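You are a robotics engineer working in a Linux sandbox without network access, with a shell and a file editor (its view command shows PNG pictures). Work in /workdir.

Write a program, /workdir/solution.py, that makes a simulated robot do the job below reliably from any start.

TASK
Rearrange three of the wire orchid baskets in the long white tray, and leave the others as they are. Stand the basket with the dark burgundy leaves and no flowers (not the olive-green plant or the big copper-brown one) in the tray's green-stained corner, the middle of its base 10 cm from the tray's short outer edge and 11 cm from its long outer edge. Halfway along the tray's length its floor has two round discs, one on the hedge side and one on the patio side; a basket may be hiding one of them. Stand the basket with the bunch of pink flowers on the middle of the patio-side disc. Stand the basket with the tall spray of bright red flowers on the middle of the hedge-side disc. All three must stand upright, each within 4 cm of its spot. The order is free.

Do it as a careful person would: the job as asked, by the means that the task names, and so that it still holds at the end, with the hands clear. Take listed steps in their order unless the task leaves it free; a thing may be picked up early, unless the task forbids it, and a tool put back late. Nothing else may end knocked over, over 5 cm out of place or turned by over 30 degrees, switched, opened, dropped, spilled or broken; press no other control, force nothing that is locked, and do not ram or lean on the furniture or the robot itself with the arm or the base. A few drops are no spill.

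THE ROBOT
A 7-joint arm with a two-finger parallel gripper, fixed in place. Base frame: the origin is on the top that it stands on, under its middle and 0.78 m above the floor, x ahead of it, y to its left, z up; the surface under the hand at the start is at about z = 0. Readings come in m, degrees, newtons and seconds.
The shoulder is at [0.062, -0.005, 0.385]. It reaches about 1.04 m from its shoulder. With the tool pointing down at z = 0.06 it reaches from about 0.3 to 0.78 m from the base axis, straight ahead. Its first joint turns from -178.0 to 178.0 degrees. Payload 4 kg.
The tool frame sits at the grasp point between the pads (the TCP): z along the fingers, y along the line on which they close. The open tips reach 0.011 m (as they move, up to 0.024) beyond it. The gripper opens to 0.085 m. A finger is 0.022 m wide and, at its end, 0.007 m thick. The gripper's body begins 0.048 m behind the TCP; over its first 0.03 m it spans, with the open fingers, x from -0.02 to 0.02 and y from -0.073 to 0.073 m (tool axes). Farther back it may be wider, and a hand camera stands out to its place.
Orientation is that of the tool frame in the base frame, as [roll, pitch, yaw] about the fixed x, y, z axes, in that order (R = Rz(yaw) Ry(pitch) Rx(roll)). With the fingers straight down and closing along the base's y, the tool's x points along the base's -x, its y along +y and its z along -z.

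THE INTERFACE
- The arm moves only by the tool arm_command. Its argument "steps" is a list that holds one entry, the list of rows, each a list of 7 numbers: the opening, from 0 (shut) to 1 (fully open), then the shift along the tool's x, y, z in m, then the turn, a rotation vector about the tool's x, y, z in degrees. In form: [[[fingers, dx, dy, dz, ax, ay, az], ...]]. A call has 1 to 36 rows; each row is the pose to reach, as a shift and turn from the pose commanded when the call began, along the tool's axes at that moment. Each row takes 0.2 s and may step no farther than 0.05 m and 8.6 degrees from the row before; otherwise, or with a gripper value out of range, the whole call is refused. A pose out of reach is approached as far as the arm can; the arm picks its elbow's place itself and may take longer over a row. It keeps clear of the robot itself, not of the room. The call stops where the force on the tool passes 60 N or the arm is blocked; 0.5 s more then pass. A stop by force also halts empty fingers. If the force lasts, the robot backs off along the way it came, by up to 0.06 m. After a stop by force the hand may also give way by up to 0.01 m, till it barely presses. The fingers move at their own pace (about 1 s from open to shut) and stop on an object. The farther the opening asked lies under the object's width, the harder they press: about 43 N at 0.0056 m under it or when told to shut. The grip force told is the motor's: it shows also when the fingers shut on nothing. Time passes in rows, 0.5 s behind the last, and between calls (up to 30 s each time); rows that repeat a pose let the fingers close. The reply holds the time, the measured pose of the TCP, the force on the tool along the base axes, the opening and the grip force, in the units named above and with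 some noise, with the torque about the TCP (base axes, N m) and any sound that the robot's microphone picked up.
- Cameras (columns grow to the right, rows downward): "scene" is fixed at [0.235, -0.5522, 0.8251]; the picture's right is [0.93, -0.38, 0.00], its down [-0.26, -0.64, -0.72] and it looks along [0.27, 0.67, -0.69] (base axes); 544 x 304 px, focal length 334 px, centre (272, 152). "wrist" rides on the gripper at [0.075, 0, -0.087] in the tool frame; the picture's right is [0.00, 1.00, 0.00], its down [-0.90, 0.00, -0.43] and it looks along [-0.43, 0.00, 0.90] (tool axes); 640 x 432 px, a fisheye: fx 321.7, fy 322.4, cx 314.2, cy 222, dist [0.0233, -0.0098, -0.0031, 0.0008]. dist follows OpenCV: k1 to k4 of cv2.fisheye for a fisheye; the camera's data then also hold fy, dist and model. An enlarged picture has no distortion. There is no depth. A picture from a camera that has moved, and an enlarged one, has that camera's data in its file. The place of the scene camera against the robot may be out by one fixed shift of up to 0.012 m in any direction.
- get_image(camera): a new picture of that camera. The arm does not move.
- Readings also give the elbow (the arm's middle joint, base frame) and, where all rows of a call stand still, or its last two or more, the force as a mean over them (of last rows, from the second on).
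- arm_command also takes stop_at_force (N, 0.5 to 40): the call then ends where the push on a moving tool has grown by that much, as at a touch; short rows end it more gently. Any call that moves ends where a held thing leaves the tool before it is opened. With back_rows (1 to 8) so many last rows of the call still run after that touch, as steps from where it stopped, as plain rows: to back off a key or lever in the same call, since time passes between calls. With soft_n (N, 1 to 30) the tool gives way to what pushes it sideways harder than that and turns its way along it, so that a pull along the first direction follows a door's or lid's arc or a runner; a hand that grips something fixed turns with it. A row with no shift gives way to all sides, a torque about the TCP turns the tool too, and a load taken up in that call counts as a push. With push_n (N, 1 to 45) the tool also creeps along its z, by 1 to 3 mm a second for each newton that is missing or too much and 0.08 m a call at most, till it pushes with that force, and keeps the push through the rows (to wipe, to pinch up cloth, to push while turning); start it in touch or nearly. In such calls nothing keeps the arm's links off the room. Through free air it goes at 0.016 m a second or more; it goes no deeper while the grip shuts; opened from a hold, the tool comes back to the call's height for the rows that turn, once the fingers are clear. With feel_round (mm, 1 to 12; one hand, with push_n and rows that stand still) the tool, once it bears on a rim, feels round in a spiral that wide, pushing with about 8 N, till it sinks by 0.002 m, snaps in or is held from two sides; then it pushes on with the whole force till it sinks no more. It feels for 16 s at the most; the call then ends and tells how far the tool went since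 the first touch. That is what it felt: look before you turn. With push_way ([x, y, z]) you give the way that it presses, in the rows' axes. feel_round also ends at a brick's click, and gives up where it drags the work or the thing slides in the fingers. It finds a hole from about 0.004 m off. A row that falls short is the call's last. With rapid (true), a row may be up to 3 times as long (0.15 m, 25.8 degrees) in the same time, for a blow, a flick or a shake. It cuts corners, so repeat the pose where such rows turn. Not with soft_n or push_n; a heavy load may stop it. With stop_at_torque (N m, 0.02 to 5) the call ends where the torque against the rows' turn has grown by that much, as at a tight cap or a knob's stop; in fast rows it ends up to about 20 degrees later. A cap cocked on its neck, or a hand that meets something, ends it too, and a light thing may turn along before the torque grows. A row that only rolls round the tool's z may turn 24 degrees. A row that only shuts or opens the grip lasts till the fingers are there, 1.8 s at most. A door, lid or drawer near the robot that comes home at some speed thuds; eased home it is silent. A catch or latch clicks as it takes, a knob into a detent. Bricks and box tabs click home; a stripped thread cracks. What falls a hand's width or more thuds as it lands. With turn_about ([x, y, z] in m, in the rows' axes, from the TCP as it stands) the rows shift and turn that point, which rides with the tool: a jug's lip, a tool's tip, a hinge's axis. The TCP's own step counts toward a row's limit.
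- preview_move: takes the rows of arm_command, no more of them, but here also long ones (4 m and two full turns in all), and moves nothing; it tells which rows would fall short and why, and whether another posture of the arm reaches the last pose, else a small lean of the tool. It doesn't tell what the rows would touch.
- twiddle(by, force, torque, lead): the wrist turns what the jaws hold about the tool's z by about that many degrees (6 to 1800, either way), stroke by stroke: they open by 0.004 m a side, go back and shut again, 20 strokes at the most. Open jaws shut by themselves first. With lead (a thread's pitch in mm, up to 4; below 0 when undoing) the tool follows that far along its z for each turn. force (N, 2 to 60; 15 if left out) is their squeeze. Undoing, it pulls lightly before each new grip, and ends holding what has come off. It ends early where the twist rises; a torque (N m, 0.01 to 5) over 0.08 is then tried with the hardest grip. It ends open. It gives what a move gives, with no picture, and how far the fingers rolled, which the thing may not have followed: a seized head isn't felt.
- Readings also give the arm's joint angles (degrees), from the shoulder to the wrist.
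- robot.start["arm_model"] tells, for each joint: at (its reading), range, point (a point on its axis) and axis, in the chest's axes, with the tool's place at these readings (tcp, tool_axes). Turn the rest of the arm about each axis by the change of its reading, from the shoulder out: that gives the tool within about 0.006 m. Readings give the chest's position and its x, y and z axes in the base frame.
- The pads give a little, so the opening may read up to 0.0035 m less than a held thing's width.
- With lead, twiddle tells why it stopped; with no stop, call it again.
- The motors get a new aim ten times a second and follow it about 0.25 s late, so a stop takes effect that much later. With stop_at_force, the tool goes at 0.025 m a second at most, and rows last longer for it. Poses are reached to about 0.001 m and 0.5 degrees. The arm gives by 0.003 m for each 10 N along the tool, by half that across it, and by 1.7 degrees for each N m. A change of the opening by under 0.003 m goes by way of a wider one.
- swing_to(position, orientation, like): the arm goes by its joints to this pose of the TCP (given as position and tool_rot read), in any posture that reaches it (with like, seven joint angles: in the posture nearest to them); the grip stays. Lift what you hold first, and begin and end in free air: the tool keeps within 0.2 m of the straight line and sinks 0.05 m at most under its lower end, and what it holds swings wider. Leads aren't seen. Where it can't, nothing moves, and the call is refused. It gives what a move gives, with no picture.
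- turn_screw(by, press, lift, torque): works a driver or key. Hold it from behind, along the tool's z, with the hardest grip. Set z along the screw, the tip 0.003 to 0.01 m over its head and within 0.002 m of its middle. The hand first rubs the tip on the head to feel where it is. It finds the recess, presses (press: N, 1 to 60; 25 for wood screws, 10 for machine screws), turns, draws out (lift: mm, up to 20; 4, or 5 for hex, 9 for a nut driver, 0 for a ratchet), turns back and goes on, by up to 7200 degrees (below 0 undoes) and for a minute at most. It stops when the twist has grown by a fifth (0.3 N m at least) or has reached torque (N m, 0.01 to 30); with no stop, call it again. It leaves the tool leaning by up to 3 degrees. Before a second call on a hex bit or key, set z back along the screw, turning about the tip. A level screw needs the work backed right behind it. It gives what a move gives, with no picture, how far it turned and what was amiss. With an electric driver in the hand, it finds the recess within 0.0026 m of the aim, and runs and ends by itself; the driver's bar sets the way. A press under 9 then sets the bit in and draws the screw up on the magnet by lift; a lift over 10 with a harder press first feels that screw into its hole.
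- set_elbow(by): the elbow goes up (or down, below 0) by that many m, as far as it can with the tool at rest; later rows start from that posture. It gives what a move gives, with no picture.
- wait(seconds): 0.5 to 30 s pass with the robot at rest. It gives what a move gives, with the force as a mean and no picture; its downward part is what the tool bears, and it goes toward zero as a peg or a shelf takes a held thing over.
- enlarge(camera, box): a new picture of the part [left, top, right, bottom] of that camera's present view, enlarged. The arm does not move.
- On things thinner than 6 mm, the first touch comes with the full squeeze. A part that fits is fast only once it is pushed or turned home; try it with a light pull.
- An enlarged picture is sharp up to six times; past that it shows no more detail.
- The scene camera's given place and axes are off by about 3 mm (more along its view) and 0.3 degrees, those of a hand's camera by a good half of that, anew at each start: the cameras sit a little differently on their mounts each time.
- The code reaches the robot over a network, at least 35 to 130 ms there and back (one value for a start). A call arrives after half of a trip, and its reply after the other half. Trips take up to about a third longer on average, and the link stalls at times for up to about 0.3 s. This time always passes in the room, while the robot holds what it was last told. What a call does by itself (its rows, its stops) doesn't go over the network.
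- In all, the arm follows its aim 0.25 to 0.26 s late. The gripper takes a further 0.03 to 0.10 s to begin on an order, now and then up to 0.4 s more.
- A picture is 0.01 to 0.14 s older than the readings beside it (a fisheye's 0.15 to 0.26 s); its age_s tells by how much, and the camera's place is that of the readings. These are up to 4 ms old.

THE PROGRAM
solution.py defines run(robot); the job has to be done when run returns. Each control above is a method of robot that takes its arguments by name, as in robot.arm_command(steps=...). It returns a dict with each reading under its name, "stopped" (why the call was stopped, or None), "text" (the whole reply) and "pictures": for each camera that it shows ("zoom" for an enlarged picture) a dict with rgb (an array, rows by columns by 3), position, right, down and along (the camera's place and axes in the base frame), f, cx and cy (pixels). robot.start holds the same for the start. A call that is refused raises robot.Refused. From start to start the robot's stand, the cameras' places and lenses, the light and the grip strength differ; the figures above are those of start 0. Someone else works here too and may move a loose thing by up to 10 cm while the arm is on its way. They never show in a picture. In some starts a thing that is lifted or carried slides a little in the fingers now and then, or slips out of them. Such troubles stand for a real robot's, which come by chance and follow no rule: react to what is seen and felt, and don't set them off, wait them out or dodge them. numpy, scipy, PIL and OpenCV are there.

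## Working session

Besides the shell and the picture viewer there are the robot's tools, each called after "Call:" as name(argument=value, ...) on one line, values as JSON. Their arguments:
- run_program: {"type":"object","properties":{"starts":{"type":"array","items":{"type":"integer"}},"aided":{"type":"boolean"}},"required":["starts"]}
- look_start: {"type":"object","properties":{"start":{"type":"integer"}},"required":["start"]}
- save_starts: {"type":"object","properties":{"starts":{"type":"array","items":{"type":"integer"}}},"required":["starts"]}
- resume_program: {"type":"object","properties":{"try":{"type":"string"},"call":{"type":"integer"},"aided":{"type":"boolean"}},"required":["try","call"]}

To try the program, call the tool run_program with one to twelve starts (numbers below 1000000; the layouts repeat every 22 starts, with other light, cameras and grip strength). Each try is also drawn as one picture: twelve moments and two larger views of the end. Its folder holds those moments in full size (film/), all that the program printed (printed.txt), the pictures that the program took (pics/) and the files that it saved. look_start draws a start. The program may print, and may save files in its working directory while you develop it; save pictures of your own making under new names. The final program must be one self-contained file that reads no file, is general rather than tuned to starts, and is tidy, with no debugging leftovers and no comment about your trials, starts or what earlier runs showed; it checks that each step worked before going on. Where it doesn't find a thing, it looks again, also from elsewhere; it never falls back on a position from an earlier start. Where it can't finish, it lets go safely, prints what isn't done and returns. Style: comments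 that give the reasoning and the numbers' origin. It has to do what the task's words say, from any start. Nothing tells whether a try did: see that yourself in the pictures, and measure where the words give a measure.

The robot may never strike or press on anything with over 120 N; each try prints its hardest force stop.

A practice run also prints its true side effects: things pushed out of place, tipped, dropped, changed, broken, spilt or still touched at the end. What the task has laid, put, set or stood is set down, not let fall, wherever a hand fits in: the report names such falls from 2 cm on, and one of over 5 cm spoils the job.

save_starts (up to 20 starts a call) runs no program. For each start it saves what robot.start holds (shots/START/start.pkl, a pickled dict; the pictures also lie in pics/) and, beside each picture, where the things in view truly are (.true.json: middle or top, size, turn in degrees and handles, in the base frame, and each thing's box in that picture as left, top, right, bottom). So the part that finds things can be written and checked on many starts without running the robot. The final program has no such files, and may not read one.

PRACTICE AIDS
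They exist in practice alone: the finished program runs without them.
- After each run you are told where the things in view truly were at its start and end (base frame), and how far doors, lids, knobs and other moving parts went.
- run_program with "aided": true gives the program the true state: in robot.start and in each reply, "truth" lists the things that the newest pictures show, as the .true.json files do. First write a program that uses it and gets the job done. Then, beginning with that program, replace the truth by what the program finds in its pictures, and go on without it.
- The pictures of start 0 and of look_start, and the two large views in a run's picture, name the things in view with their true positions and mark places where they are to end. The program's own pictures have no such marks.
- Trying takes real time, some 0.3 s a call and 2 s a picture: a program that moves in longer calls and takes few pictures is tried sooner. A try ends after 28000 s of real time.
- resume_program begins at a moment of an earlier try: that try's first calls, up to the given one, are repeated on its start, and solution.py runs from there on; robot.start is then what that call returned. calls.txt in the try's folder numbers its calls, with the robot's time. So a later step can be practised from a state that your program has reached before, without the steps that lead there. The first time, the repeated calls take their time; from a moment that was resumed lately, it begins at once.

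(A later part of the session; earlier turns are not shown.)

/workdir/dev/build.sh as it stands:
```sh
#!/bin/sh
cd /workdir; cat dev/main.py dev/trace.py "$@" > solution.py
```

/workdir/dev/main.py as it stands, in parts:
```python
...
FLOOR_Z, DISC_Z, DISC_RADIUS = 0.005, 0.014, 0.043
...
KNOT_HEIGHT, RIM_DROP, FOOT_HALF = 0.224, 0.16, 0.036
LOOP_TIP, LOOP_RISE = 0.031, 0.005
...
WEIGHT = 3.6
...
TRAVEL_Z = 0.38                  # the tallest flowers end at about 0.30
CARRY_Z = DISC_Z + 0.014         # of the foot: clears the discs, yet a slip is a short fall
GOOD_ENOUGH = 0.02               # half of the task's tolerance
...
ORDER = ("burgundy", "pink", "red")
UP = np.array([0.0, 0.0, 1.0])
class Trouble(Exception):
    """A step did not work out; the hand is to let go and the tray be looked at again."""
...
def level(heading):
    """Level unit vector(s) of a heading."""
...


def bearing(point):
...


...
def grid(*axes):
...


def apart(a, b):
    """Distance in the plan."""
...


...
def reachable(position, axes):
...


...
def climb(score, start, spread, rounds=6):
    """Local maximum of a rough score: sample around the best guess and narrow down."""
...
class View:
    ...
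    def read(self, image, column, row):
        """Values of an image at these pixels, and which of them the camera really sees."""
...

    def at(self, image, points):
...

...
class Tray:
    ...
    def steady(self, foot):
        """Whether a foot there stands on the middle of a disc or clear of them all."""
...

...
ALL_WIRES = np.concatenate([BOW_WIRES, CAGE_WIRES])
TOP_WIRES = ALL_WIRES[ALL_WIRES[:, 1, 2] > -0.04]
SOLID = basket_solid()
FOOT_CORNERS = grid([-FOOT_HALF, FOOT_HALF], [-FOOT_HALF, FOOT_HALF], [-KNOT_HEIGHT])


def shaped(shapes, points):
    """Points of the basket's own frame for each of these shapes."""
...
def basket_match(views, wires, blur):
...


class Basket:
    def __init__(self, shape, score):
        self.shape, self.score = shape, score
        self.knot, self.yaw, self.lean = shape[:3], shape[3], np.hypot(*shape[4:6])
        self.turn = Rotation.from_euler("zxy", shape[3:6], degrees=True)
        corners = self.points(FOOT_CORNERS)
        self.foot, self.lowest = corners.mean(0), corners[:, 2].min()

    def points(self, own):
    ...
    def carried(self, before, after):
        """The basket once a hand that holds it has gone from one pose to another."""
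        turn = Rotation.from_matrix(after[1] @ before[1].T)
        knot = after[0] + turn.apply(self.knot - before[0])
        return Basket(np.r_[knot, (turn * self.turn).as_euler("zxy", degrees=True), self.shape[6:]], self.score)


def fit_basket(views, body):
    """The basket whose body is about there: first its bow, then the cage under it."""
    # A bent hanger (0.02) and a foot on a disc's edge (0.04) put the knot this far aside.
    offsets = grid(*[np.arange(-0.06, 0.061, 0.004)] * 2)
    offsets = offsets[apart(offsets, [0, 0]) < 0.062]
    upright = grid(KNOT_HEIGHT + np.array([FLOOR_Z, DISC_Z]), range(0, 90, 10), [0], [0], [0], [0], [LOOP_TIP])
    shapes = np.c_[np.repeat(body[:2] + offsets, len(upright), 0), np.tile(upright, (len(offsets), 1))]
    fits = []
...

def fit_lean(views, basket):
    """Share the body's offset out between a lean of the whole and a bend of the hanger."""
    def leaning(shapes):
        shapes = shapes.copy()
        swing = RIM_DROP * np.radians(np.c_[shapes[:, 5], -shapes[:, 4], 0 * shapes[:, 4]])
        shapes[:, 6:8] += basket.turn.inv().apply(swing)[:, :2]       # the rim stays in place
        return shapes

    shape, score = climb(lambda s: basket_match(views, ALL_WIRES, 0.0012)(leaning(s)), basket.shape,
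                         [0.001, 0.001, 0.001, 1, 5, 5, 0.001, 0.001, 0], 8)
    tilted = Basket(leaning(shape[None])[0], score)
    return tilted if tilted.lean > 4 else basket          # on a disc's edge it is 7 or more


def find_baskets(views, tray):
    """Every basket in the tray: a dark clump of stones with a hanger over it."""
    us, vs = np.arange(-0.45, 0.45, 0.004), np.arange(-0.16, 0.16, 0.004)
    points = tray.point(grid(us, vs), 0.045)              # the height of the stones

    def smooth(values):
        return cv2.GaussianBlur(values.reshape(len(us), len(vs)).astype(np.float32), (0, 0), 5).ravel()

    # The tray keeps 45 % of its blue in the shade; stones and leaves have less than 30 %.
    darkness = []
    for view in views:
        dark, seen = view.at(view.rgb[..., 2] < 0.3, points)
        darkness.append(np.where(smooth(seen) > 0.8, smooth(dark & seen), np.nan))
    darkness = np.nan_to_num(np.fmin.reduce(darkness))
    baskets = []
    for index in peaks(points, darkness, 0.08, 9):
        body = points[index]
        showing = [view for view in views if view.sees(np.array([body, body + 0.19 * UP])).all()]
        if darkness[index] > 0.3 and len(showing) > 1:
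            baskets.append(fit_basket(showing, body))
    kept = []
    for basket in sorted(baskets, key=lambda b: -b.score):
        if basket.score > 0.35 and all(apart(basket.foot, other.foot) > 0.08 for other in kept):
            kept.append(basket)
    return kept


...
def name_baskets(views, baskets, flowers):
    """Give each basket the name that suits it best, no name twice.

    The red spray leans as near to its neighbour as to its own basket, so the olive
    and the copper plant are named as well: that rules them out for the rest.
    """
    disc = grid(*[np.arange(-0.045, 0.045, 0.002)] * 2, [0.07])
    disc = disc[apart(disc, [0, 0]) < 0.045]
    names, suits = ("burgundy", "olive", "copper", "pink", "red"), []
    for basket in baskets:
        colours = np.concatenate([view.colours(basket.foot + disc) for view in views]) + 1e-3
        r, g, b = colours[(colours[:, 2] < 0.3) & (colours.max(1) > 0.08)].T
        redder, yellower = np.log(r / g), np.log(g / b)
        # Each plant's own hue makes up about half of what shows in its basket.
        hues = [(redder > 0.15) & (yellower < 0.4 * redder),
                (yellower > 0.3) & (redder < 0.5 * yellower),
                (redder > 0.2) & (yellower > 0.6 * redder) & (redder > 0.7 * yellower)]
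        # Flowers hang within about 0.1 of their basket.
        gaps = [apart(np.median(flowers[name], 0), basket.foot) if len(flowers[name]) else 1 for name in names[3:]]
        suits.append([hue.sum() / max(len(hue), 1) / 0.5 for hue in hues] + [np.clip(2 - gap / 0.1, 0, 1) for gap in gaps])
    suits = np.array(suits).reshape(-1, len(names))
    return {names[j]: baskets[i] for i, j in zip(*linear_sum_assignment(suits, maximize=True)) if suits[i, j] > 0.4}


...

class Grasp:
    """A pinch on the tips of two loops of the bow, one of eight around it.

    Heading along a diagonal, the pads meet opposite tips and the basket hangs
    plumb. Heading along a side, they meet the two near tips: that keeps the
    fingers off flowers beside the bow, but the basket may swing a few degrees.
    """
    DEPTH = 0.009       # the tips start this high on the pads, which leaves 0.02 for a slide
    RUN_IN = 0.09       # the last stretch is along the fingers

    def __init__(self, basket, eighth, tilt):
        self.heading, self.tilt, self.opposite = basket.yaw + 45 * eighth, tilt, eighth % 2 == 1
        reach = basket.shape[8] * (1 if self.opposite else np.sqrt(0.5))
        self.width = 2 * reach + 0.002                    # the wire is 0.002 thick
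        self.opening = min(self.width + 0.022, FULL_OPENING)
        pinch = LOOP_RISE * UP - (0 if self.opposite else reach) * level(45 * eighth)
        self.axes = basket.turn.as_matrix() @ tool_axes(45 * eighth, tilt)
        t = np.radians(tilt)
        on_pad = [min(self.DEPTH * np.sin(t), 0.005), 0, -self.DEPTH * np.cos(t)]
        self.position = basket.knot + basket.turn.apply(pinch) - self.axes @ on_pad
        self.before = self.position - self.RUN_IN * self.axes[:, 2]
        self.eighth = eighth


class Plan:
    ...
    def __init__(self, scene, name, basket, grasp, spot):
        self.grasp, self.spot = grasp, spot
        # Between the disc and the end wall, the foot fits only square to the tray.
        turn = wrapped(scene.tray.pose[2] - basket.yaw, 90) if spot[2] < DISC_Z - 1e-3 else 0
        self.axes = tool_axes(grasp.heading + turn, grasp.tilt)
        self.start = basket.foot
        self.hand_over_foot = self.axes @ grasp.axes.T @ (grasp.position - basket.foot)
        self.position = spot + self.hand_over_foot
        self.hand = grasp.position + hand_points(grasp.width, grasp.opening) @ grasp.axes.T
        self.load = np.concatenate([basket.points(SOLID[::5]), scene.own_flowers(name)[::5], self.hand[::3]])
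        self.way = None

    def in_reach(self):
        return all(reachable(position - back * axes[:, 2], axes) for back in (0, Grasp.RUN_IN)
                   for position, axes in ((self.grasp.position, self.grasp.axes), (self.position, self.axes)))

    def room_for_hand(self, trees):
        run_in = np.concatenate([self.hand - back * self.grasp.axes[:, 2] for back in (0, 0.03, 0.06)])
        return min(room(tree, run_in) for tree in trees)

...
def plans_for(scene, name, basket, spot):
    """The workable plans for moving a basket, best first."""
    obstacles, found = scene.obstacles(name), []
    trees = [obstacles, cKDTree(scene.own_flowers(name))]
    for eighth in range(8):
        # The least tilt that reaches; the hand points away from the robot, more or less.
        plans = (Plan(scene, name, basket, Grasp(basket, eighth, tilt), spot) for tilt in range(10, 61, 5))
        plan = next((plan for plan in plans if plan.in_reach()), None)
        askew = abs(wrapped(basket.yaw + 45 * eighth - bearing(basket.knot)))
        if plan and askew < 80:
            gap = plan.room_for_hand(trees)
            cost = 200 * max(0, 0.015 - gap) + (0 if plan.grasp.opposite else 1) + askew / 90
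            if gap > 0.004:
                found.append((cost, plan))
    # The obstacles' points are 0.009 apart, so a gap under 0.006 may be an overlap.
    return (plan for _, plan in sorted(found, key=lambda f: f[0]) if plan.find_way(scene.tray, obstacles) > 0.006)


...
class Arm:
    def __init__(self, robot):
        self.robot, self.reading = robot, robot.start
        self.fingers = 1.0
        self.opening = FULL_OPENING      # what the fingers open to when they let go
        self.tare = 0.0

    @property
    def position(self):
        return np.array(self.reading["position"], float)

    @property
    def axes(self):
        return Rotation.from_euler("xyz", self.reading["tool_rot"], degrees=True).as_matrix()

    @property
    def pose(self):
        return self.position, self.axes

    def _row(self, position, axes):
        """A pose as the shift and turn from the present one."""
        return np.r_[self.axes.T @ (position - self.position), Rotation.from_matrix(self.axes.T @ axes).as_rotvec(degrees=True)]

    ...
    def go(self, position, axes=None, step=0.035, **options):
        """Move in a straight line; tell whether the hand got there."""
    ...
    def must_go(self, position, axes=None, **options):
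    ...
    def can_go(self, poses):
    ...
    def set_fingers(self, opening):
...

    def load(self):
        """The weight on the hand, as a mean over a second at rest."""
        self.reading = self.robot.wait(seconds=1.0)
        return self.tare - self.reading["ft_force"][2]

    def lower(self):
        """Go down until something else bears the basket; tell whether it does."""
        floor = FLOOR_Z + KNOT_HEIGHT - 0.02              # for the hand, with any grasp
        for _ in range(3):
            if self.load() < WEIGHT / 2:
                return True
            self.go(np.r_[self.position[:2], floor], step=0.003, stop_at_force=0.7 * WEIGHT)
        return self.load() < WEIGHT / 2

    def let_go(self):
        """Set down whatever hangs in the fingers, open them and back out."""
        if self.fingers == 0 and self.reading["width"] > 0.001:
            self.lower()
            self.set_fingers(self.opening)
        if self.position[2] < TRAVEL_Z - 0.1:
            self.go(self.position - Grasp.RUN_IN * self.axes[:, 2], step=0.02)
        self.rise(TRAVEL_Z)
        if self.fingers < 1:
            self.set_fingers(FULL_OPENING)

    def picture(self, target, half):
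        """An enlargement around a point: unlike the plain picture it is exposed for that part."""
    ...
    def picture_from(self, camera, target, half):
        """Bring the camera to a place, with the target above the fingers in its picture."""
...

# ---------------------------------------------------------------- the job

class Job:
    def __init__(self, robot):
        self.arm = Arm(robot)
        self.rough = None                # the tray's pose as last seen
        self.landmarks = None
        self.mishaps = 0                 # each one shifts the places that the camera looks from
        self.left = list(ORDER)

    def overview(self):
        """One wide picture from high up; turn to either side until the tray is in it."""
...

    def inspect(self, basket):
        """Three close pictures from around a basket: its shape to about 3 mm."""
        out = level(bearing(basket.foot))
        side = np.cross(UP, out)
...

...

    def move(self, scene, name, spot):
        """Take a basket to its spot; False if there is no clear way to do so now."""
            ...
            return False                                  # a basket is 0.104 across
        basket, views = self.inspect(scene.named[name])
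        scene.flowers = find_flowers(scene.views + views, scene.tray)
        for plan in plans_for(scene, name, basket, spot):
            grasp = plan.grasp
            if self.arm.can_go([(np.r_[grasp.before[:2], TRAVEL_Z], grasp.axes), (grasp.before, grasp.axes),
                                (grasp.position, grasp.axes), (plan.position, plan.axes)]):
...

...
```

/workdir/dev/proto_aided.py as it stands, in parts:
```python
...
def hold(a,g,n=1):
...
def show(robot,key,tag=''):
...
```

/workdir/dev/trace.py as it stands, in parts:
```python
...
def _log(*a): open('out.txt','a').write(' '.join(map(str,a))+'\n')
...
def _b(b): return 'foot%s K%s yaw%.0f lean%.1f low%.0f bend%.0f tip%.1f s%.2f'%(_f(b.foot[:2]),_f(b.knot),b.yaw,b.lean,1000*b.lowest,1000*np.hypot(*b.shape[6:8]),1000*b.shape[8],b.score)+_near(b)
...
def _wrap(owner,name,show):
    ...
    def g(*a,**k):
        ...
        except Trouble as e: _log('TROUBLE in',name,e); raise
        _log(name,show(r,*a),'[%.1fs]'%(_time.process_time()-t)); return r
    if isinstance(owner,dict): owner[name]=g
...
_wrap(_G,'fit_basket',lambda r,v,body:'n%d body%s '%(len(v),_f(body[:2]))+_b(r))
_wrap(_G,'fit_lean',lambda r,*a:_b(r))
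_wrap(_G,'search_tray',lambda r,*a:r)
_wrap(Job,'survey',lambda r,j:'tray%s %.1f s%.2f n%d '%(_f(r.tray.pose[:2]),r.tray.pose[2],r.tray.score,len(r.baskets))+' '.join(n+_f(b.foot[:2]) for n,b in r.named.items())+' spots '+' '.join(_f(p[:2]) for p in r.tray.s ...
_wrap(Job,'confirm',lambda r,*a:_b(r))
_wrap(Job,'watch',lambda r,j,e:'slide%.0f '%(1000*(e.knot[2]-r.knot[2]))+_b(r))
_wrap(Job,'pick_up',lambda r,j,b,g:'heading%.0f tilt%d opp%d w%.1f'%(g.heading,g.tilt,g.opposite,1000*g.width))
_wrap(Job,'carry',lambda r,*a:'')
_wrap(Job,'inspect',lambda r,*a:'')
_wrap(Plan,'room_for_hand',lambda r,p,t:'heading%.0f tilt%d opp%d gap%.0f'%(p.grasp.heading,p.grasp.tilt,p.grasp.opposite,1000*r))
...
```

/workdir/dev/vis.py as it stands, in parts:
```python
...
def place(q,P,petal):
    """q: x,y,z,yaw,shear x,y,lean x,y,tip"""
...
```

```bash
cd /workdir; cp dev/main.py dev/main_v1.py; python - <<'EOF'
import re
s=open('dev/main.py').read()
def rep(a,b,n=1):
    global s
    assert s.count(a)==n,(a,s.count(a))
    s=s.replace(a,b)
def between(a,b,new):
    global s
    i=s.index(a); j=s.index(b,i); s=s[:i]+new+s[j:]

# lean from the known bend
between('def fit_lean(views, basket):','def find_baskets(','')
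rep('''        return Basket(np.r_[knot, (turn * self.turn).as_euler("zxy", degrees=True), self.shape[6:]], self.score)
''','''        return Basket(np.r_[knot, (turn * self.turn).as_euler("zxy", degrees=True), self.shape[6:]], self.score)

    def leaning(self, bend):
        """The same basket, with the body's offset beyond the hanger's own bend read as a lean."""
        if abs(self.bend - bend) < 0.01:                  # on a disc's edge it is 7 degrees, or 0.02
            return self
        excess = self.shape[6:8] * (1 - bend / max(self.bend, 1e-6))
        x, y, _ = np.degrees(self.turn.apply(np.r_[excess, 0]) / RIM_DROP)
        return Basket(np.r_[self.shape[:4], y, -x, self.shape[6:8] - excess, self.shape[8]], self.score)
''')
rep('''        self.knot, self.yaw, self.lean = shape[:3], shape[3], np.hypot(*shape[4:6])
''','''        self.knot, self.yaw = shape[:3], shape[3]
        self.lean, self.bend = np.hypot(*shape[4:6]), np.hypot(*shape[6:8])
''')
rep('''FOOT_CORNERS = grid([-FOOT_HALF, FOOT_HALF], [-FOOT_HALF, FOOT_HALF], [-KNOT_HEIGHT])
''','''FOOT_CORNERS = grid([-FOOT_HALF, FOOT_HALF], [-FOOT_HALF, FOOT_HALF], [-KNOT_HEIGHT])
PLANT = np.array([p for p in grid(*[np.arange(-0.046, 0.047, 0.002)] * 2, [-RIM_DROP]) if apart(p, [0, 0]) < 0.046])
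''')
rep('''    disc = grid(*[np.arange(-0.045, 0.045, 0.002)] * 2, [0.07])
    disc = disc[apart(disc, [0, 0]) < 0.045]
''','')
rep('view.colours(basket.foot + disc)','view.colours(basket.points(PLANT) + 0.006 * UP)')

# grasp keeps its pinch; reach also at the height of travel
rep('''        pinch = LOOP_RISE * UP - (0 if self.opposite else reach) * level(45 * eighth)
''','''        self.pinch = LOOP_RISE * UP - (0 if self.opposite else reach) * level(45 * eighth)
''')
rep('basket.turn.apply(pinch) - self.axes','basket.turn.apply(self.pinch) - self.axes')
rep('''        self.before = self.position - self.RUN_IN * self.axes[:, 2]
        self.eighth = eighth
''','')
rep('''    DEPTH = 0.009       # the tips start this high on the pads, which leaves 0.02 for a slide
    RUN_IN = 0.09       # the last stretch is along the fingers
''','''    DEPTH = 0.009       # the tips start this high on the pads, which leaves 0.02 for a slide
''')
rep('''class Grasp:
''','''def way_in(position, axes):
    """The hand's poses on its way to a bow: high over it, back along the fingers, there."""
    before = position - RUN_IN * axes[:, 2]
    return [(np.r_[before[:2], TRAVEL_Z], axes), (before, axes), (position, axes)]


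class Grasp:
''')
rep('''CARRY_Z = DISC_Z''','''RUN_IN = 0.09                    # the last stretch to a bow is along the fingers
CARRY_Z = DISC_Z''')
between('    def in_reach(self):','    def room_for_hand','')
rep('''        self.way = None
''','''        self.poses = way_in(grasp.position, grasp.axes) + way_in(self.position, self.axes)[::-1]
        self.way = None
''')
rep('if plan.in_reach()), None)','if all(reachable(*pose) for pose in plan.poses)), None)')
rep('Grasp.RUN_IN * self.axes','RUN_IN * self.axes')

# arm
rep('''        self.tare = 0.0
''','')
between('    def load(self):','        if self.position[2] < TRAVEL_Z - 0.1:','''    def bears(self):
        """Whether the hand bears a basket, judged at rest; the force's noise is about 0.6."""
        self.reading = self.robot.wait(seconds=1.0)
        return self.load > WEIGHT / 2

    def lower(self):
        """Go down until something else bears the basket; tell whether it does."""
        lowest = FLOOR_Z + KNOT_HEIGHT - 0.02             # for the hand, with any grasp
        for _ in range(3):
            self.go(np.r_[self.position[:2], lowest], step=0.003, stop_at_force=0.7 * WEIGHT)
            # After the touch the hand barely presses, and it gives by 0.0003 to the newton.
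            self.go(self.position - 0.0004 * WEIGHT * UP)
            if not self.bears():
                return True
        return False

    def let_go(self):
        """Set down whatever hangs in the fingers, open them and back out."""
        if self.fingers == 0:
            if self.bears():
                self.lower()
            self.set_fingers(self.opening)
''')
rep('''    def _row(self, position, axes):''','''    @property
    def load(self):
        return -self.reading["ft_force"][2]

    def _row(self, position, axes):''')

# hold
rep('''# ---------------------------------------------------------------- the job
''','''class Hold:
    """A basket in the pinch. The bow's wires show a slide; the plant's image shows a swing."""

    def __init__(self, arm, basket, view, grasp):
        self.arm, self.pose, self.width = arm, arm.pose, arm.reading["width"]
        self.grasped, self.pinch = basket, grasp.pinch
        colours, seen = view.at(np.log(view.rgb + 0.1), basket.points(PLANT))
        self.plant, self.colours = PLANT[seen], colours[seen]
        self.basket, self.slide = basket, 0.0

    def _likeness(self, view, image, shapes):
        """Correlation of the plant as it looked at the grasp with the picture, for each shape."""
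        colours, seen = view.at(image, shaped(shapes, self.plant))
        seen = seen[..., None]
        count = np.maximum(seen.sum(1, keepdims=True), 1)
        now, then = ((c - (c * seen).sum(1, keepdims=True) / count) * seen for c in (colours, self.colours))
        return (now * then).sum((1, 2)) / np.sqrt((now * now).sum((1, 2)) * (then * then).sum((1, 2)) + 1e-6)

    def watch(self):
        """Take a picture and find how the basket hangs now."""
        rigid = self.grasped.carried(self.pose, self.arm.pose)
        view = self.arm.picture(rigid.knot - 0.06 * UP, 160)
        image = np.log(view.rgb + 0.1)
        across = self.arm.axes[:, 1]
        ways = np.array([across, np.cross(UP, across), UP])
        pinch = rigid.knot + rigid.turn.apply(self.pinch)

        def slipped(slips):
            """Shapes for slips: down, across the pads, and turns about the three ways."""
            turn = Rotation.from_rotvec(slips[:, 2:] @ ways, degrees=True)
            knot = pinch + turn.apply(rigid.knot - pinch) - np.abs(slips[:, :1]) * UP + slips[:, 1:2] * across
            return np.c_[knot, (turn * rigid.turn).as_euler("zxy", degrees=True), np.tile(rigid.shape[6:], (len(slips), 1))]

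        def score(slips, blur=0.0012):
            shapes = slipped(slips)
            return (basket_match([view], TOP_WIRES, blur)(shapes) + self._likeness(view, image, shapes)) / 2

        slips = grid(np.arange(0, 0.021, 0.005), [0], np.arange(-12, 13, 1.5), np.arange(-9, 10, 1.5), [0])
        slip, fit = climb(score, slips[np.argmax(score(slips, 0.002))], [0.003, 0.001, 1, 1, 1])
        if fit < 0.4:
            raise Trouble("the basket does not hang in the hand as it should")
        self.basket, self.slide = Basket(slipped(slip[None])[0], fit), abs(slip[0])

    def bring(self, foot, axes):
        """Bring the foot over a point, with the hand turned to these axes; then feel and look."""
        arm = self.arm
        turned = self.basket.carried(arm.pose, (arm.position, axes))
        arrived = arm.go(arm.position + np.r_[(foot - turned.foot)[:2], CARRY_Z - turned.lowest], axes, step=0.012)
        if abs(arm.reading["width"] - self.width) > 0.005:
            raise Trouble("the basket slipped out of the pinch")
        if not arrived or abs(arm.load - WEIGHT) > 3:
            raise Trouble("the basket does not hang freely")
        self.watch()


# ---------------------------------------------------------------- the job
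''')
rep('''        self.left = list(ORDER)

    def overview''','''        self.bends = {}                  # of each hanger, as seen while its basket stood flat
        self.left = list(ORDER)

    def overview''')
between('    def inspect(self, basket):','    def move(self, scene','''    def inspect(self, scene, name):
        """Three close pictures from around a basket: its shape to about 3 mm."""
        foot = scene.named[name].foot
        out = level(bearing(foot))
        side = np.cross(UP, out)
        middle = np.r_[foot[:2], 0.49] + (0, 0.03, -0.03)[self.mishaps % 3] * side
        middle -= out * np.clip(apart(foot, [0, 0]) - 0.45, -0.05, 0.14)      # nor too near the robot
        views = [self.arm.picture_from(middle + ahead * out + aside * side, foot + 0.15 * UP, 135)
                 for ahead, aside in ((0.04, 0.09), (-0.08, 0), (0.04, -0.09))]
        basket = fit_basket(views, foot)
        if basket.score < 0.38 or apart(basket.foot, foot) > 0.03:
            raise Trouble(f"the {name} basket is no longer where it was seen")
        if scene.tray.steady(basket.foot):
            self.bends.setdefault(name, basket.bend)
        return basket.leaning(self.bends.get(name, basket.bend)), views

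    def confirm(self, basket, half):
        """Make sure by a new picture that the basket stands where it stood."""
        view = self.arm.picture(basket.knot - 0.04 * UP, half)
        whole, top = (basket_match([view], wires, 0.0012) for wires in (ALL_WIRES, TOP_WIRES))
        shape, score = climb(lambda s: (whole(s) + top(s)) / 2, basket.shape, [0.002, 0.002, 0, 2, 0, 0, 0, 0, 0])
        if score < 0.35 or apart(shape, basket.knot) > 0.007:
            raise Trouble("the basket has been shifted")
        return Basket(shape, score), view

    def pick_up(self, basket, grasp):
        """Come in along the fingers, looking on the way, and pinch the bow."""
        arm = self.arm
        above, before, there = way_in(grasp.position, grasp.axes)
        arm.opening = grasp.opening
        arm.must_go(*above)
        arm.set_fingers(grasp.opening)
        arm.must_go(*before)
        self.confirm(basket, 120)
        arm.must_go(*there, step=0.01, stop_at_force=3)
        basket, view = self.confirm(basket, 160)
        arm.set_fingers(0)
        if abs(arm.reading["width"] - grasp.width) > 0.007:
            raise Trouble("the fingers did not shut on the bow's tips")
        return Hold(arm, basket, view, grasp)

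    def carry(self, hold, plan, tray):
        """Lift the basket, take it along its way in stretches of 0.06 and set it down."""
        grasped = self.arm.axes
        swing = Rotation.from_matrix(plan.axes @ grasped.T).as_rotvec()
        hold.bring(hold.basket.foot, grasped)
        done, last = 0, len(plan.way)
        while done < last:
            # A basket that has slid halfway down the pads is set down at the next flat place.
            if hold.slide > 0.01 and last == len(plan.way):
                if tray.steady(hold.basket.foot) and last - done > 3:
                    break
                last = next((k + 1 for k in range(done, last) if tray.steady(plan.way[k])), last)
            done = min(done + 6, last)
            hold.bring(plan.way[done - 1], Rotation.from_rotvec(swing * done / len(plan.way)).as_matrix() @ grasped)
        if done == len(plan.way) and apart(hold.basket.foot, plan.spot) > 0.003:
            hold.bring(plan.spot, plan.axes)
        if not self.arm.lower():
            raise Trouble("nothing takes the basket's weight")

''')
rep('self.inspect(scene.named[name])','self.inspect(scene, name)',2)
between('''            grasp = plan.grasp
            if self.arm.can_go''','''                return True
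        return False

    def round''','''            if self.arm.can_go(plan.poses):
                self.carry(self.pick_up(basket, plan.grasp), plan, scene.tray)
''')
open('dev/main.py','w').write(s)

t=open('dev/trace.py').read()
t=t.replace("_wrap(_G,'fit_lean',lambda r,*a:_b(r))\n","")
t=t.replace("_wrap(Job,'confirm',lambda r,*a:_b(r))","_wrap(Job,'confirm',lambda r,*a:_b(r[0]))")
t=t.replace("_wrap(Job,'watch',lambda r,j,e:'slide%.0f '%(1000*(e.knot[2]-r.knot[2]))+_b(r))","_wrap(Hold,'watch',lambda r,h:'slide%.0f '%(1000*h.slide)+_b(h.basket))\n_wrap(Hold,'bring',lambda r,*a:'')")
t=t.replace("_wrap(Job,'inspect',lambda r,*a:'')","_wrap(Job,'inspect',lambda r,j,s,n:n+' '+_b(r[0]))")
t=t.replace("        _log(name,show(r,*a),","        if name!='bring': _log(name,show(r,*a),")
open('dev/trace.py','w').write(t)
EOF
dev/build.sh; python -c "
import solution,numpy as np
from solution import *
b=Basket(np.array([0.5,0,0.23,30,0,0,0.02,0.01,0.031]),1); l=b.leaning(0.002)
print(b.points(np.array([[0,0,-0.16]])),l.points(np.array([[0,0,-0.16]])),l.lean,l.foot,l.lowest)
"; python dev/t_scene.py 0 2 2>&1 | cut -c1-230
```

```text
[[0.51232052 0.01866025 0.07000001]] [[0.51223308 0.01861893 0.07154596]] 7.2911313695297135 [0.51669156 0.02540266 0.00806285] 0.0019399672746658325
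_start2 rough (2,2) 45.4 0.55 4.7s
   tray (2,3) 0.54 (array([-1,  1]), -1) ['(-408,91)', '(-16,81)', '(-17,-83)'] 5 red(111,-115)0.60 cop(412,101)0.57 bur(-14,81)0.50 oli(223,-33)0.49 pin(188,90)0.49 {'pink': 480, 'red': 177} 4.8s
   tray (2,2) 0.53 None  4 cop(411,99)0.65 red(-19,-86)0.62 oli(225,-36)0.56 pin(-10,80)0.56 {'pink': 443, 'red': 340} 2.2s
_start4 rough (4,-2) 44.9 0.53 4.4s
   tray (1,0) 0.53 (array([-1,  1]), -1) ['(-409,89)', '(-17,78)', '(-19,-86)'] 5 cop(412,97)0.64 red(112,-121)0.63 bur(-15,79)0.56 oli(224,-38)0.53 pin(191,87)0.46 {'pink': 545, 'red': 165} 3.2s
   tray (4,-0) 0.53 None  4 cop(414,98)0.66 red(-37,-96)0.59 pin(-10,77)0.54 oli(225,-36)0.54 {'pink': 479, 'red': 298} 2.1s
_start6 rough (-1,-2) 44.9 0.55 5.5s
   tray (-2,-1) 0.55 (array([-1,  1]), -1) ['(-412,88)', '(-20,77)', '(-23,-87)'] 5 red(106,-122)0.64 cop(405,95)0.64 oli(220,-40)0.55 bur(-20,76)0.55 pin(185,86)0.50 {'pink': 543, 'red': 181} 5.0s
   tray (-3,-1) 0.52 None  5 bur(-417,84)0.65 cop(403,96)0.63 red(-39,-93)0.59 pin(-14,77)0.58 oli(220,-39)0.53 {'pink': 436, 'red': 271} 3.0s
start10 rough (2,-1) 45.1 0.51 4.0s
   tray (2,-1) 0.51 (array([-1,  1]), -1) ['(-408,88)', '(-16,77)', '(-19,-86)'] 5 cop(411,97)0.65 red(110,-120)0.61 bur(-18,79)0.53 oli(224,-38)0.53 pin(190,88)0.49 {'pink': 463, 'red': 121} 3.3s
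   tray (1,0) 0.52 None  4 cop(412,98)0.66 red(-18,-91)0.59 oli(224,-36)0.55 pin(11,75)0.55 {'pink': 470, 'red': 309} 2.2s
start12 rough (-3,2) 44.7 0.53 4.4s
   tray (-4,2) 0.51 (array([-1,  1]), -1) ['(-414,93)', '(-22,80)', '(-24,-84)'] 5 red(105,-120)0.64 cop(407,100)0.60 oli(218,-36)0.53 bur(-20,80)0.52 pin(187,89)0.49 {'pink': 508, 'red': 162} 5.4s
   tray (-4,2) 0.51 None  5 bur(-417,88)0.62 cop(407,99)0.61 red(-29,-85)0.58 oli(219,-36)0.56 pin(-20,81)0.54 {'pink': 403, 'red': 259} 3.1s
_start8 rough (2,-3) 45.0 0.55 4.2s
   tray (2,-2) 0.51 (array([-1,  1]), -1) ['(-408,87)', '(-16,76)', '(-18,-88)'] 5 red(110,-121)0.63 cop(413,95)0.63 bur(-16,77)0.55 oli(225,-39)0.53 pin(190,86)0.51 {'pink': 527, 'red': 182} 4.0s
   tray (-1,-2) 0.52 None  4 cop(410,95)0.66 red(-20,-90)0.63 oli(226,-40)0.57 pin(-14,78)0.55 {'pink': 475, 'red': 333} 2.3s
```

Call:
run_program(starts=[14,10,3], aided=true)

```text
start 14: the program ran to its end; ended at 352 s after 234 calls; force stops 0; side effects: none; picture: runs/017_start14/film.png
truly, at the start (base frame, m): burgundy orchid basket middle [0.633, 0.128, 0.143], turned -102.0 degrees; green tray corner top [0.35, -0.145, 0.005], turned -135.0 degrees; red velvet basket middle [0.86, 0.076, 0.134], turned -127.0 degrees; middle back tray disc top [0.748, 0.01, 0.014], turned -135.0 degrees; rose skirt basket middle [0.771, 0.279, 0.134], turned -132.0 degrees; middle front tray disc top [0.633, 0.128, 0.014], turned -135.0 degrees; dalmatian label middle [0.638, 0.157, 0.163], turned to -0.1 degrees (shut -35.0, open 50.0); burgundy orchid middle [0.614, 0.146, 0.103], turned -102.0 degrees; plant tray middle [0.701, 0.085, 0.028], turned -135.0 degrees; lava crumb middle [0.407, -0.189, 0.008], turned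 75.0 degrees; red velvet label middle [0.865, 0.042, 0.15], turned to -0.1 degrees (shut -35.0, open 50.0); long orchid leaf middle [0.297, -0.356, 0.253], turned to -0.0 degrees (shut -60.0, open 70.0); rose skirt label middle [0.765, 0.255, 0.15], turned to -0.0 degrees (shut -35.0, open 50.0); long orchid leaf middle [0.281, -0.358, 0.219], turned to -0.0 degrees (shut -60.0, open 70.0); long orchid leaf middle [0.25, -0.362, 0.223], turned to 0.0 degrees (shut -60.0, open 70.0); long orchid leaf middle [0.218, -0.344, 0.269], turned to -0.0 degrees (shut -60.0, open 70.0)
truly, at the end (base frame, m): burgundy orchid basket middle [0.348, -0.141, 0.134], turned -135.0 degrees; red velvet basket middle [0.747, 0.007, 0.143], turned -125.0 degrees; rose skirt basket middle [0.632, 0.126, 0.143], turned -132.0 degrees; middle front tray disc top [0.633, 0.128, 0.014], turned -135.0 degrees; red velvet label middle [0.754, -0.026, 0.159], turned to -0.6 degrees (shut -35.0, open 50.0); rose skirt label middle [0.627, 0.106, 0.158], turned to -2.7 degrees (shut -35.0, open 50.0); dalmatian label middle [0.366, -0.121, 0.153], turned to -2.8 degrees (shut -35.0, open 50.0); red velvet orchid middle [0.747, 0.019, 0.158], turned -124.0 degrees; rose skirt orchid middle [0.622, 0.149, 0.085], turned -132.0 degrees; plant tray middle [0.701, 0.085, 0.028], turned -135.0 degrees; long orchid leaf middle [0.297, -0.356, 0.253], turned to -0.0 degrees (shut -60.0, open 70.0); burgundy orchid middle [0.342, -0.114, 0.094], turned -135.0 degrees
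truly, parts that move: dalmatian label turns from -35 (shut) to 50 (open) degrees: -0.1 at the start, -2.8 to -0.1 on the way, -2.8 at the end; red velvet label turns from -35 (shut) to 50 (open) degrees: -0.1 at the start, -0.6 to -0.1 on the way, -0.6 at the end; long orchid leaf turns from -60 (shut) to 70 (open) degrees: -0 at the start, -0 to -0 on the way, -0 at the end; rose skirt label turns from -35 (shut) to 50 (open) degrees: -0 at the start, -2.7 to -0 on the way, -2.7 at the end; long orchid leaf turns from -60 (shut) to 70 (open) degrees: -0 at the start, -0 to -0 on the way, -0 at the end; long orchid leaf turns from -60 (shut) to 70 (open) degrees: 0 at the start, 0 to 0 on the way, 0 at the end; long orchid leaf turns from -60 (shut) to 70 (open) degrees: -0 at the start, -0 to -0 on the way, -0 at the end; long orchid leaf turns from -60 (shut) to 70 (open) degrees: -0 at the start, -0 to -0 on the way, -0 at the end
Looking again: the basket slipped out of the pinch.
Looking again: the basket does not hang freely.
The burgundy basket stands upright, 1 mm from its spot.
The pink basket stands upright, 1 mm from its spot.
The red basket stands upright, 1 mm from its spot.
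All three baskets stand on their spots.

start 10: the program ran to its end; ended at 258 s after 170 calls; force stops 0; side effects: none; picture: runs/017_start10/film.png
truly, at the start (base frame, m): burgundy orchid basket middle [0.597, 0.093, 0.143], turned -102.0 degrees; green tray corner top [0.315, -0.18, 0.005], turned -135.0 degrees; red velvet basket middle [0.825, 0.041, 0.134], turned -127.0 degrees; middle back tray disc top [0.713, -0.025, 0.014], turned -135.0 degrees; rose skirt basket middle [0.735, 0.243, 0.134], turned -132.0 degrees; middle front tray disc top [0.597, 0.093, 0.014], turned -135.0 degrees; dalmatian label middle [0.603, 0.122, 0.163], turned to -0.1 degrees (shut -35.0, open 50.0); burgundy orchid middle [0.579, 0.111, 0.103], turned -102.0 degrees; rose skirt label middle [0.729, 0.22, 0.15], turned to -0.0 degrees (shut -35.0, open 50.0); red velvet label middle [0.83, 0.007, 0.15], turned to -0.1 degrees (shut -35.0, open 50.0); plant tray middle [0.666, 0.05, 0.028], turned -135.0 degrees; golden fan label middle [0.832, 0.181, 0.15], turned to -0.0 degrees (shut -35.0, open 50.0); lava stone middle [0.808, 0.171, 0.049], turned 2.0 degrees; rose skirt orchid middle [0.725, 0.267, 0.076], turned -132.0 degrees; red velvet orchid middle [0.826, 0.052, 0.149], turned -127.0 degrees; lava stone middle [0.83, 0.153, 0.049], turned 155.0 degrees
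truly, at the end (base frame, m): burgundy orchid basket middle [0.312, -0.175, 0.134], turned -135.0 degrees; green tray corner top [0.315, -0.18, 0.005], turned -135.0 degrees; red velvet basket middle [0.714, -0.028, 0.143], turned -126.0 degrees; middle back tray disc top [0.713, -0.025, 0.014], turned -135.0 degrees; rose skirt basket middle [0.596, 0.095, 0.143], turned -132.0 degrees; middle front tray disc top [0.597, 0.093, 0.014], turned -135.0 degrees; red velvet label middle [0.72, -0.061, 0.159], turned to -0.6 degrees (shut -35.0, open 50.0); rose skirt label middle [0.59, 0.073, 0.159], turned to -0.9 degrees (shut -35.0, open 50.0); dalmatian label middle [0.331, -0.155, 0.153], turned to -1.9 degrees (shut -35.0, open 50.0); red velvet orchid middle [0.714, -0.016, 0.158], turned -126.0 degrees; rose skirt orchid middle [0.586, 0.119, 0.085], turned -132.0 degrees; plant tray middle [0.666, 0.05, 0.028], turned -135.0 degrees; golden fan label middle [0.832, 0.181, 0.15], turned to -0.0 degrees (shut -35.0, open 50.0); burgundy orchid middle [0.306, -0.15, 0.094], turned -135.0 degrees
truly, parts that move: dalmatian label turns from -35 (shut) to 50 (open) degrees: -0.1 at the start, -1.9 to -0.1 on the way, -1.9 at the end; rose skirt label turns from -35 (shut) to 50 (open) degrees: -0 at the start, -0.9 to -0 on the way, -0.9 at the end; red velvet label turns from -35 (shut) to 50 (open) degrees: -0.1 at the start, -0.6 to -0.1 on the way, -0.6 at the end; golden fan label turns from -35 (shut) to 50 (open) degrees: -0 at the start, -0 to -0 on the way, -0 at the end; long orchid leaf turns from -60 (shut) to 70 (open) degrees: -0 at the start, -0 to -0 on the way, -0 at the end; long orchid leaf turns from -60 (shut) to 70 (open) degrees: -0 at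 the start, -0 to -0 on the way, -0 at the end; long orchid leaf turns from -60 (shut) to 70 (open) degrees: -0 at the start, -0 to -0 on the way, -0 at the end; long orchid leaf turns from -60 (shut) to 70 (open) degrees: 0 at the start, 0 to 0 on the way, 0 at the end
The burgundy basket stands upright, 3 mm from its spot.
The pink basket stands upright, 5 mm from its spot.
The red basket stands upright, 2 mm from its spot.
All three baskets stand on their spots.

start 3: the program ran to its end; ended at 254 s after 169 calls; force stops 0; side effects: none; picture: runs/017_start3/film.png
truly, at the start (base frame, m): burgundy orchid basket middle [0.668, 0.163, 0.143], turned -102.0 degrees; green tray corner top [0.385, -0.11, 0.005], turned -135.0 degrees; red velvet basket middle [0.896, 0.111, 0.134], turned -127.0 degrees; middle back tray disc top [0.783, 0.045, 0.014], turned -135.0 degrees; rose skirt basket middle [0.806, 0.314, 0.134], turned -132.0 degrees; middle front tray disc top [0.668, 0.163, 0.014], turned -135.0 degrees; long orchid leaf middle [0.332, -0.321, 0.253], turned to -0.0 degrees (shut -60.0, open 70.0); long orchid leaf middle [0.317, -0.323, 0.219], turned to -0.0 degrees (shut -60.0, open 70.0); long orchid leaf middle [0.335, -0.421, 0.291], turned to 0.0 degrees (shut -60.0, open 70.0); long orchid leaf middle [0.285, -0.327, 0.223], turned to 0.0 degrees (shut -60.0, open 70.0); long orchid leaf middle [0.253, -0.308, 0.269], turned to -0.0 degrees (shut -60.0, open 70.0); long orchid leaf middle [0.268, -0.391, 0.303], turned to -0.0 degrees (shut -60.0, open 70.0); long orchid leaf middle [0.298, -0.343, 0.187], turned to 0.0 degrees (shut -60.0, open 70.0); long orchid leaf middle [0.268, -0.339, 0.22], turned to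 0.0 degrees (shut -60.0, open 70.0); long orchid leaf middle [0.297, -0.433, 0.276], turned to 0.1 degrees (shut -60.0, open 70.0); long orchid leaf middle [0.308, -0.417, 0.205], turned to 0.1 degrees (shut -60.0, open 70.0)
truly, at the end (base frame, m): burgundy orchid basket middle [0.383, -0.106, 0.134], turned -135.0 degrees; green tray corner top [0.385, -0.11, 0.005], turned -135.0 degrees; red velvet basket middle [0.781, 0.04, 0.143], turned -125.0 degrees; rose skirt basket middle [0.668, 0.163, 0.143], turned -132.0 degrees; middle front tray disc top [0.668, 0.163, 0.014], turned -135.0 degrees; red velvet label middle [0.788, 0.008, 0.159], turned to -1.4 degrees (shut -35.0, open 50.0); rose skirt label middle [0.662, 0.14, 0.159], turned to -0.7 degrees (shut -35.0, open 50.0); dalmatian label middle [0.402, -0.086, 0.153], turned to -1.5 degrees (shut -35.0, open 50.0); red velvet orchid middle [0.781, 0.052, 0.158], turned -125.0 degrees; rose skirt orchid middle [0.658, 0.186, 0.085], turned -132.0 degrees; plant tray middle [0.736, 0.121, 0.028], turned -135.0 degrees; burgundy orchid middle [0.377, -0.081, 0.094], turned -135.0 degrees; golden fan label middle [0.903, 0.252, 0.15], turned to -0.0 degrees (shut -35.0, open 50.0); long orchid leaf middle [0.332, -0.321, 0.253], turned to -0.0 degrees (shut -60.0, open 70.0)
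truly, parts that move: long orchid leaf turns from -60 (shut) to 70 (open) degrees: -0 at the start, -0 to -0 on the way, -0 at the end; long orchid leaf turns from -60 (shut) to 70 (open) degrees: -0 at the start, -0 to -0 on the way, -0 at the end; long orchid leaf turns from -60 (shut) to 70 (open) degrees: 0 at the start, 0 to 0 on the way, 0 at the end; long orchid leaf turns from -60 (shut) to 70 (open) degrees: 0 at the start, 0 to 0 on the way, 0 at the end; long orchid leaf turns from -60 (shut) to 70 (open) degrees: -0 at the start, -0 to -0 on the way, -0 at the end; long orchid leaf turns from -60 (shut) to 70 (open) degrees: -0 at the start, -0 to -0 on the way, -0 at the end; long orchid leaf turns from -60 (shut) to 70 (open) degrees: 0 at the start, 0 to 0 on the way, 0 at the end; long orchid leaf turns from -60 (shut) to 70 (open) degrees: 0 at the start, 0 to 0 on the way, 0 at the end
The burgundy basket stands upright, 1 mm from its spot.
The pink basket stands upright, 0 mm from its spot.
The red basket stands upright, 6 mm from its spot.
All three baskets stand on their spots.
```

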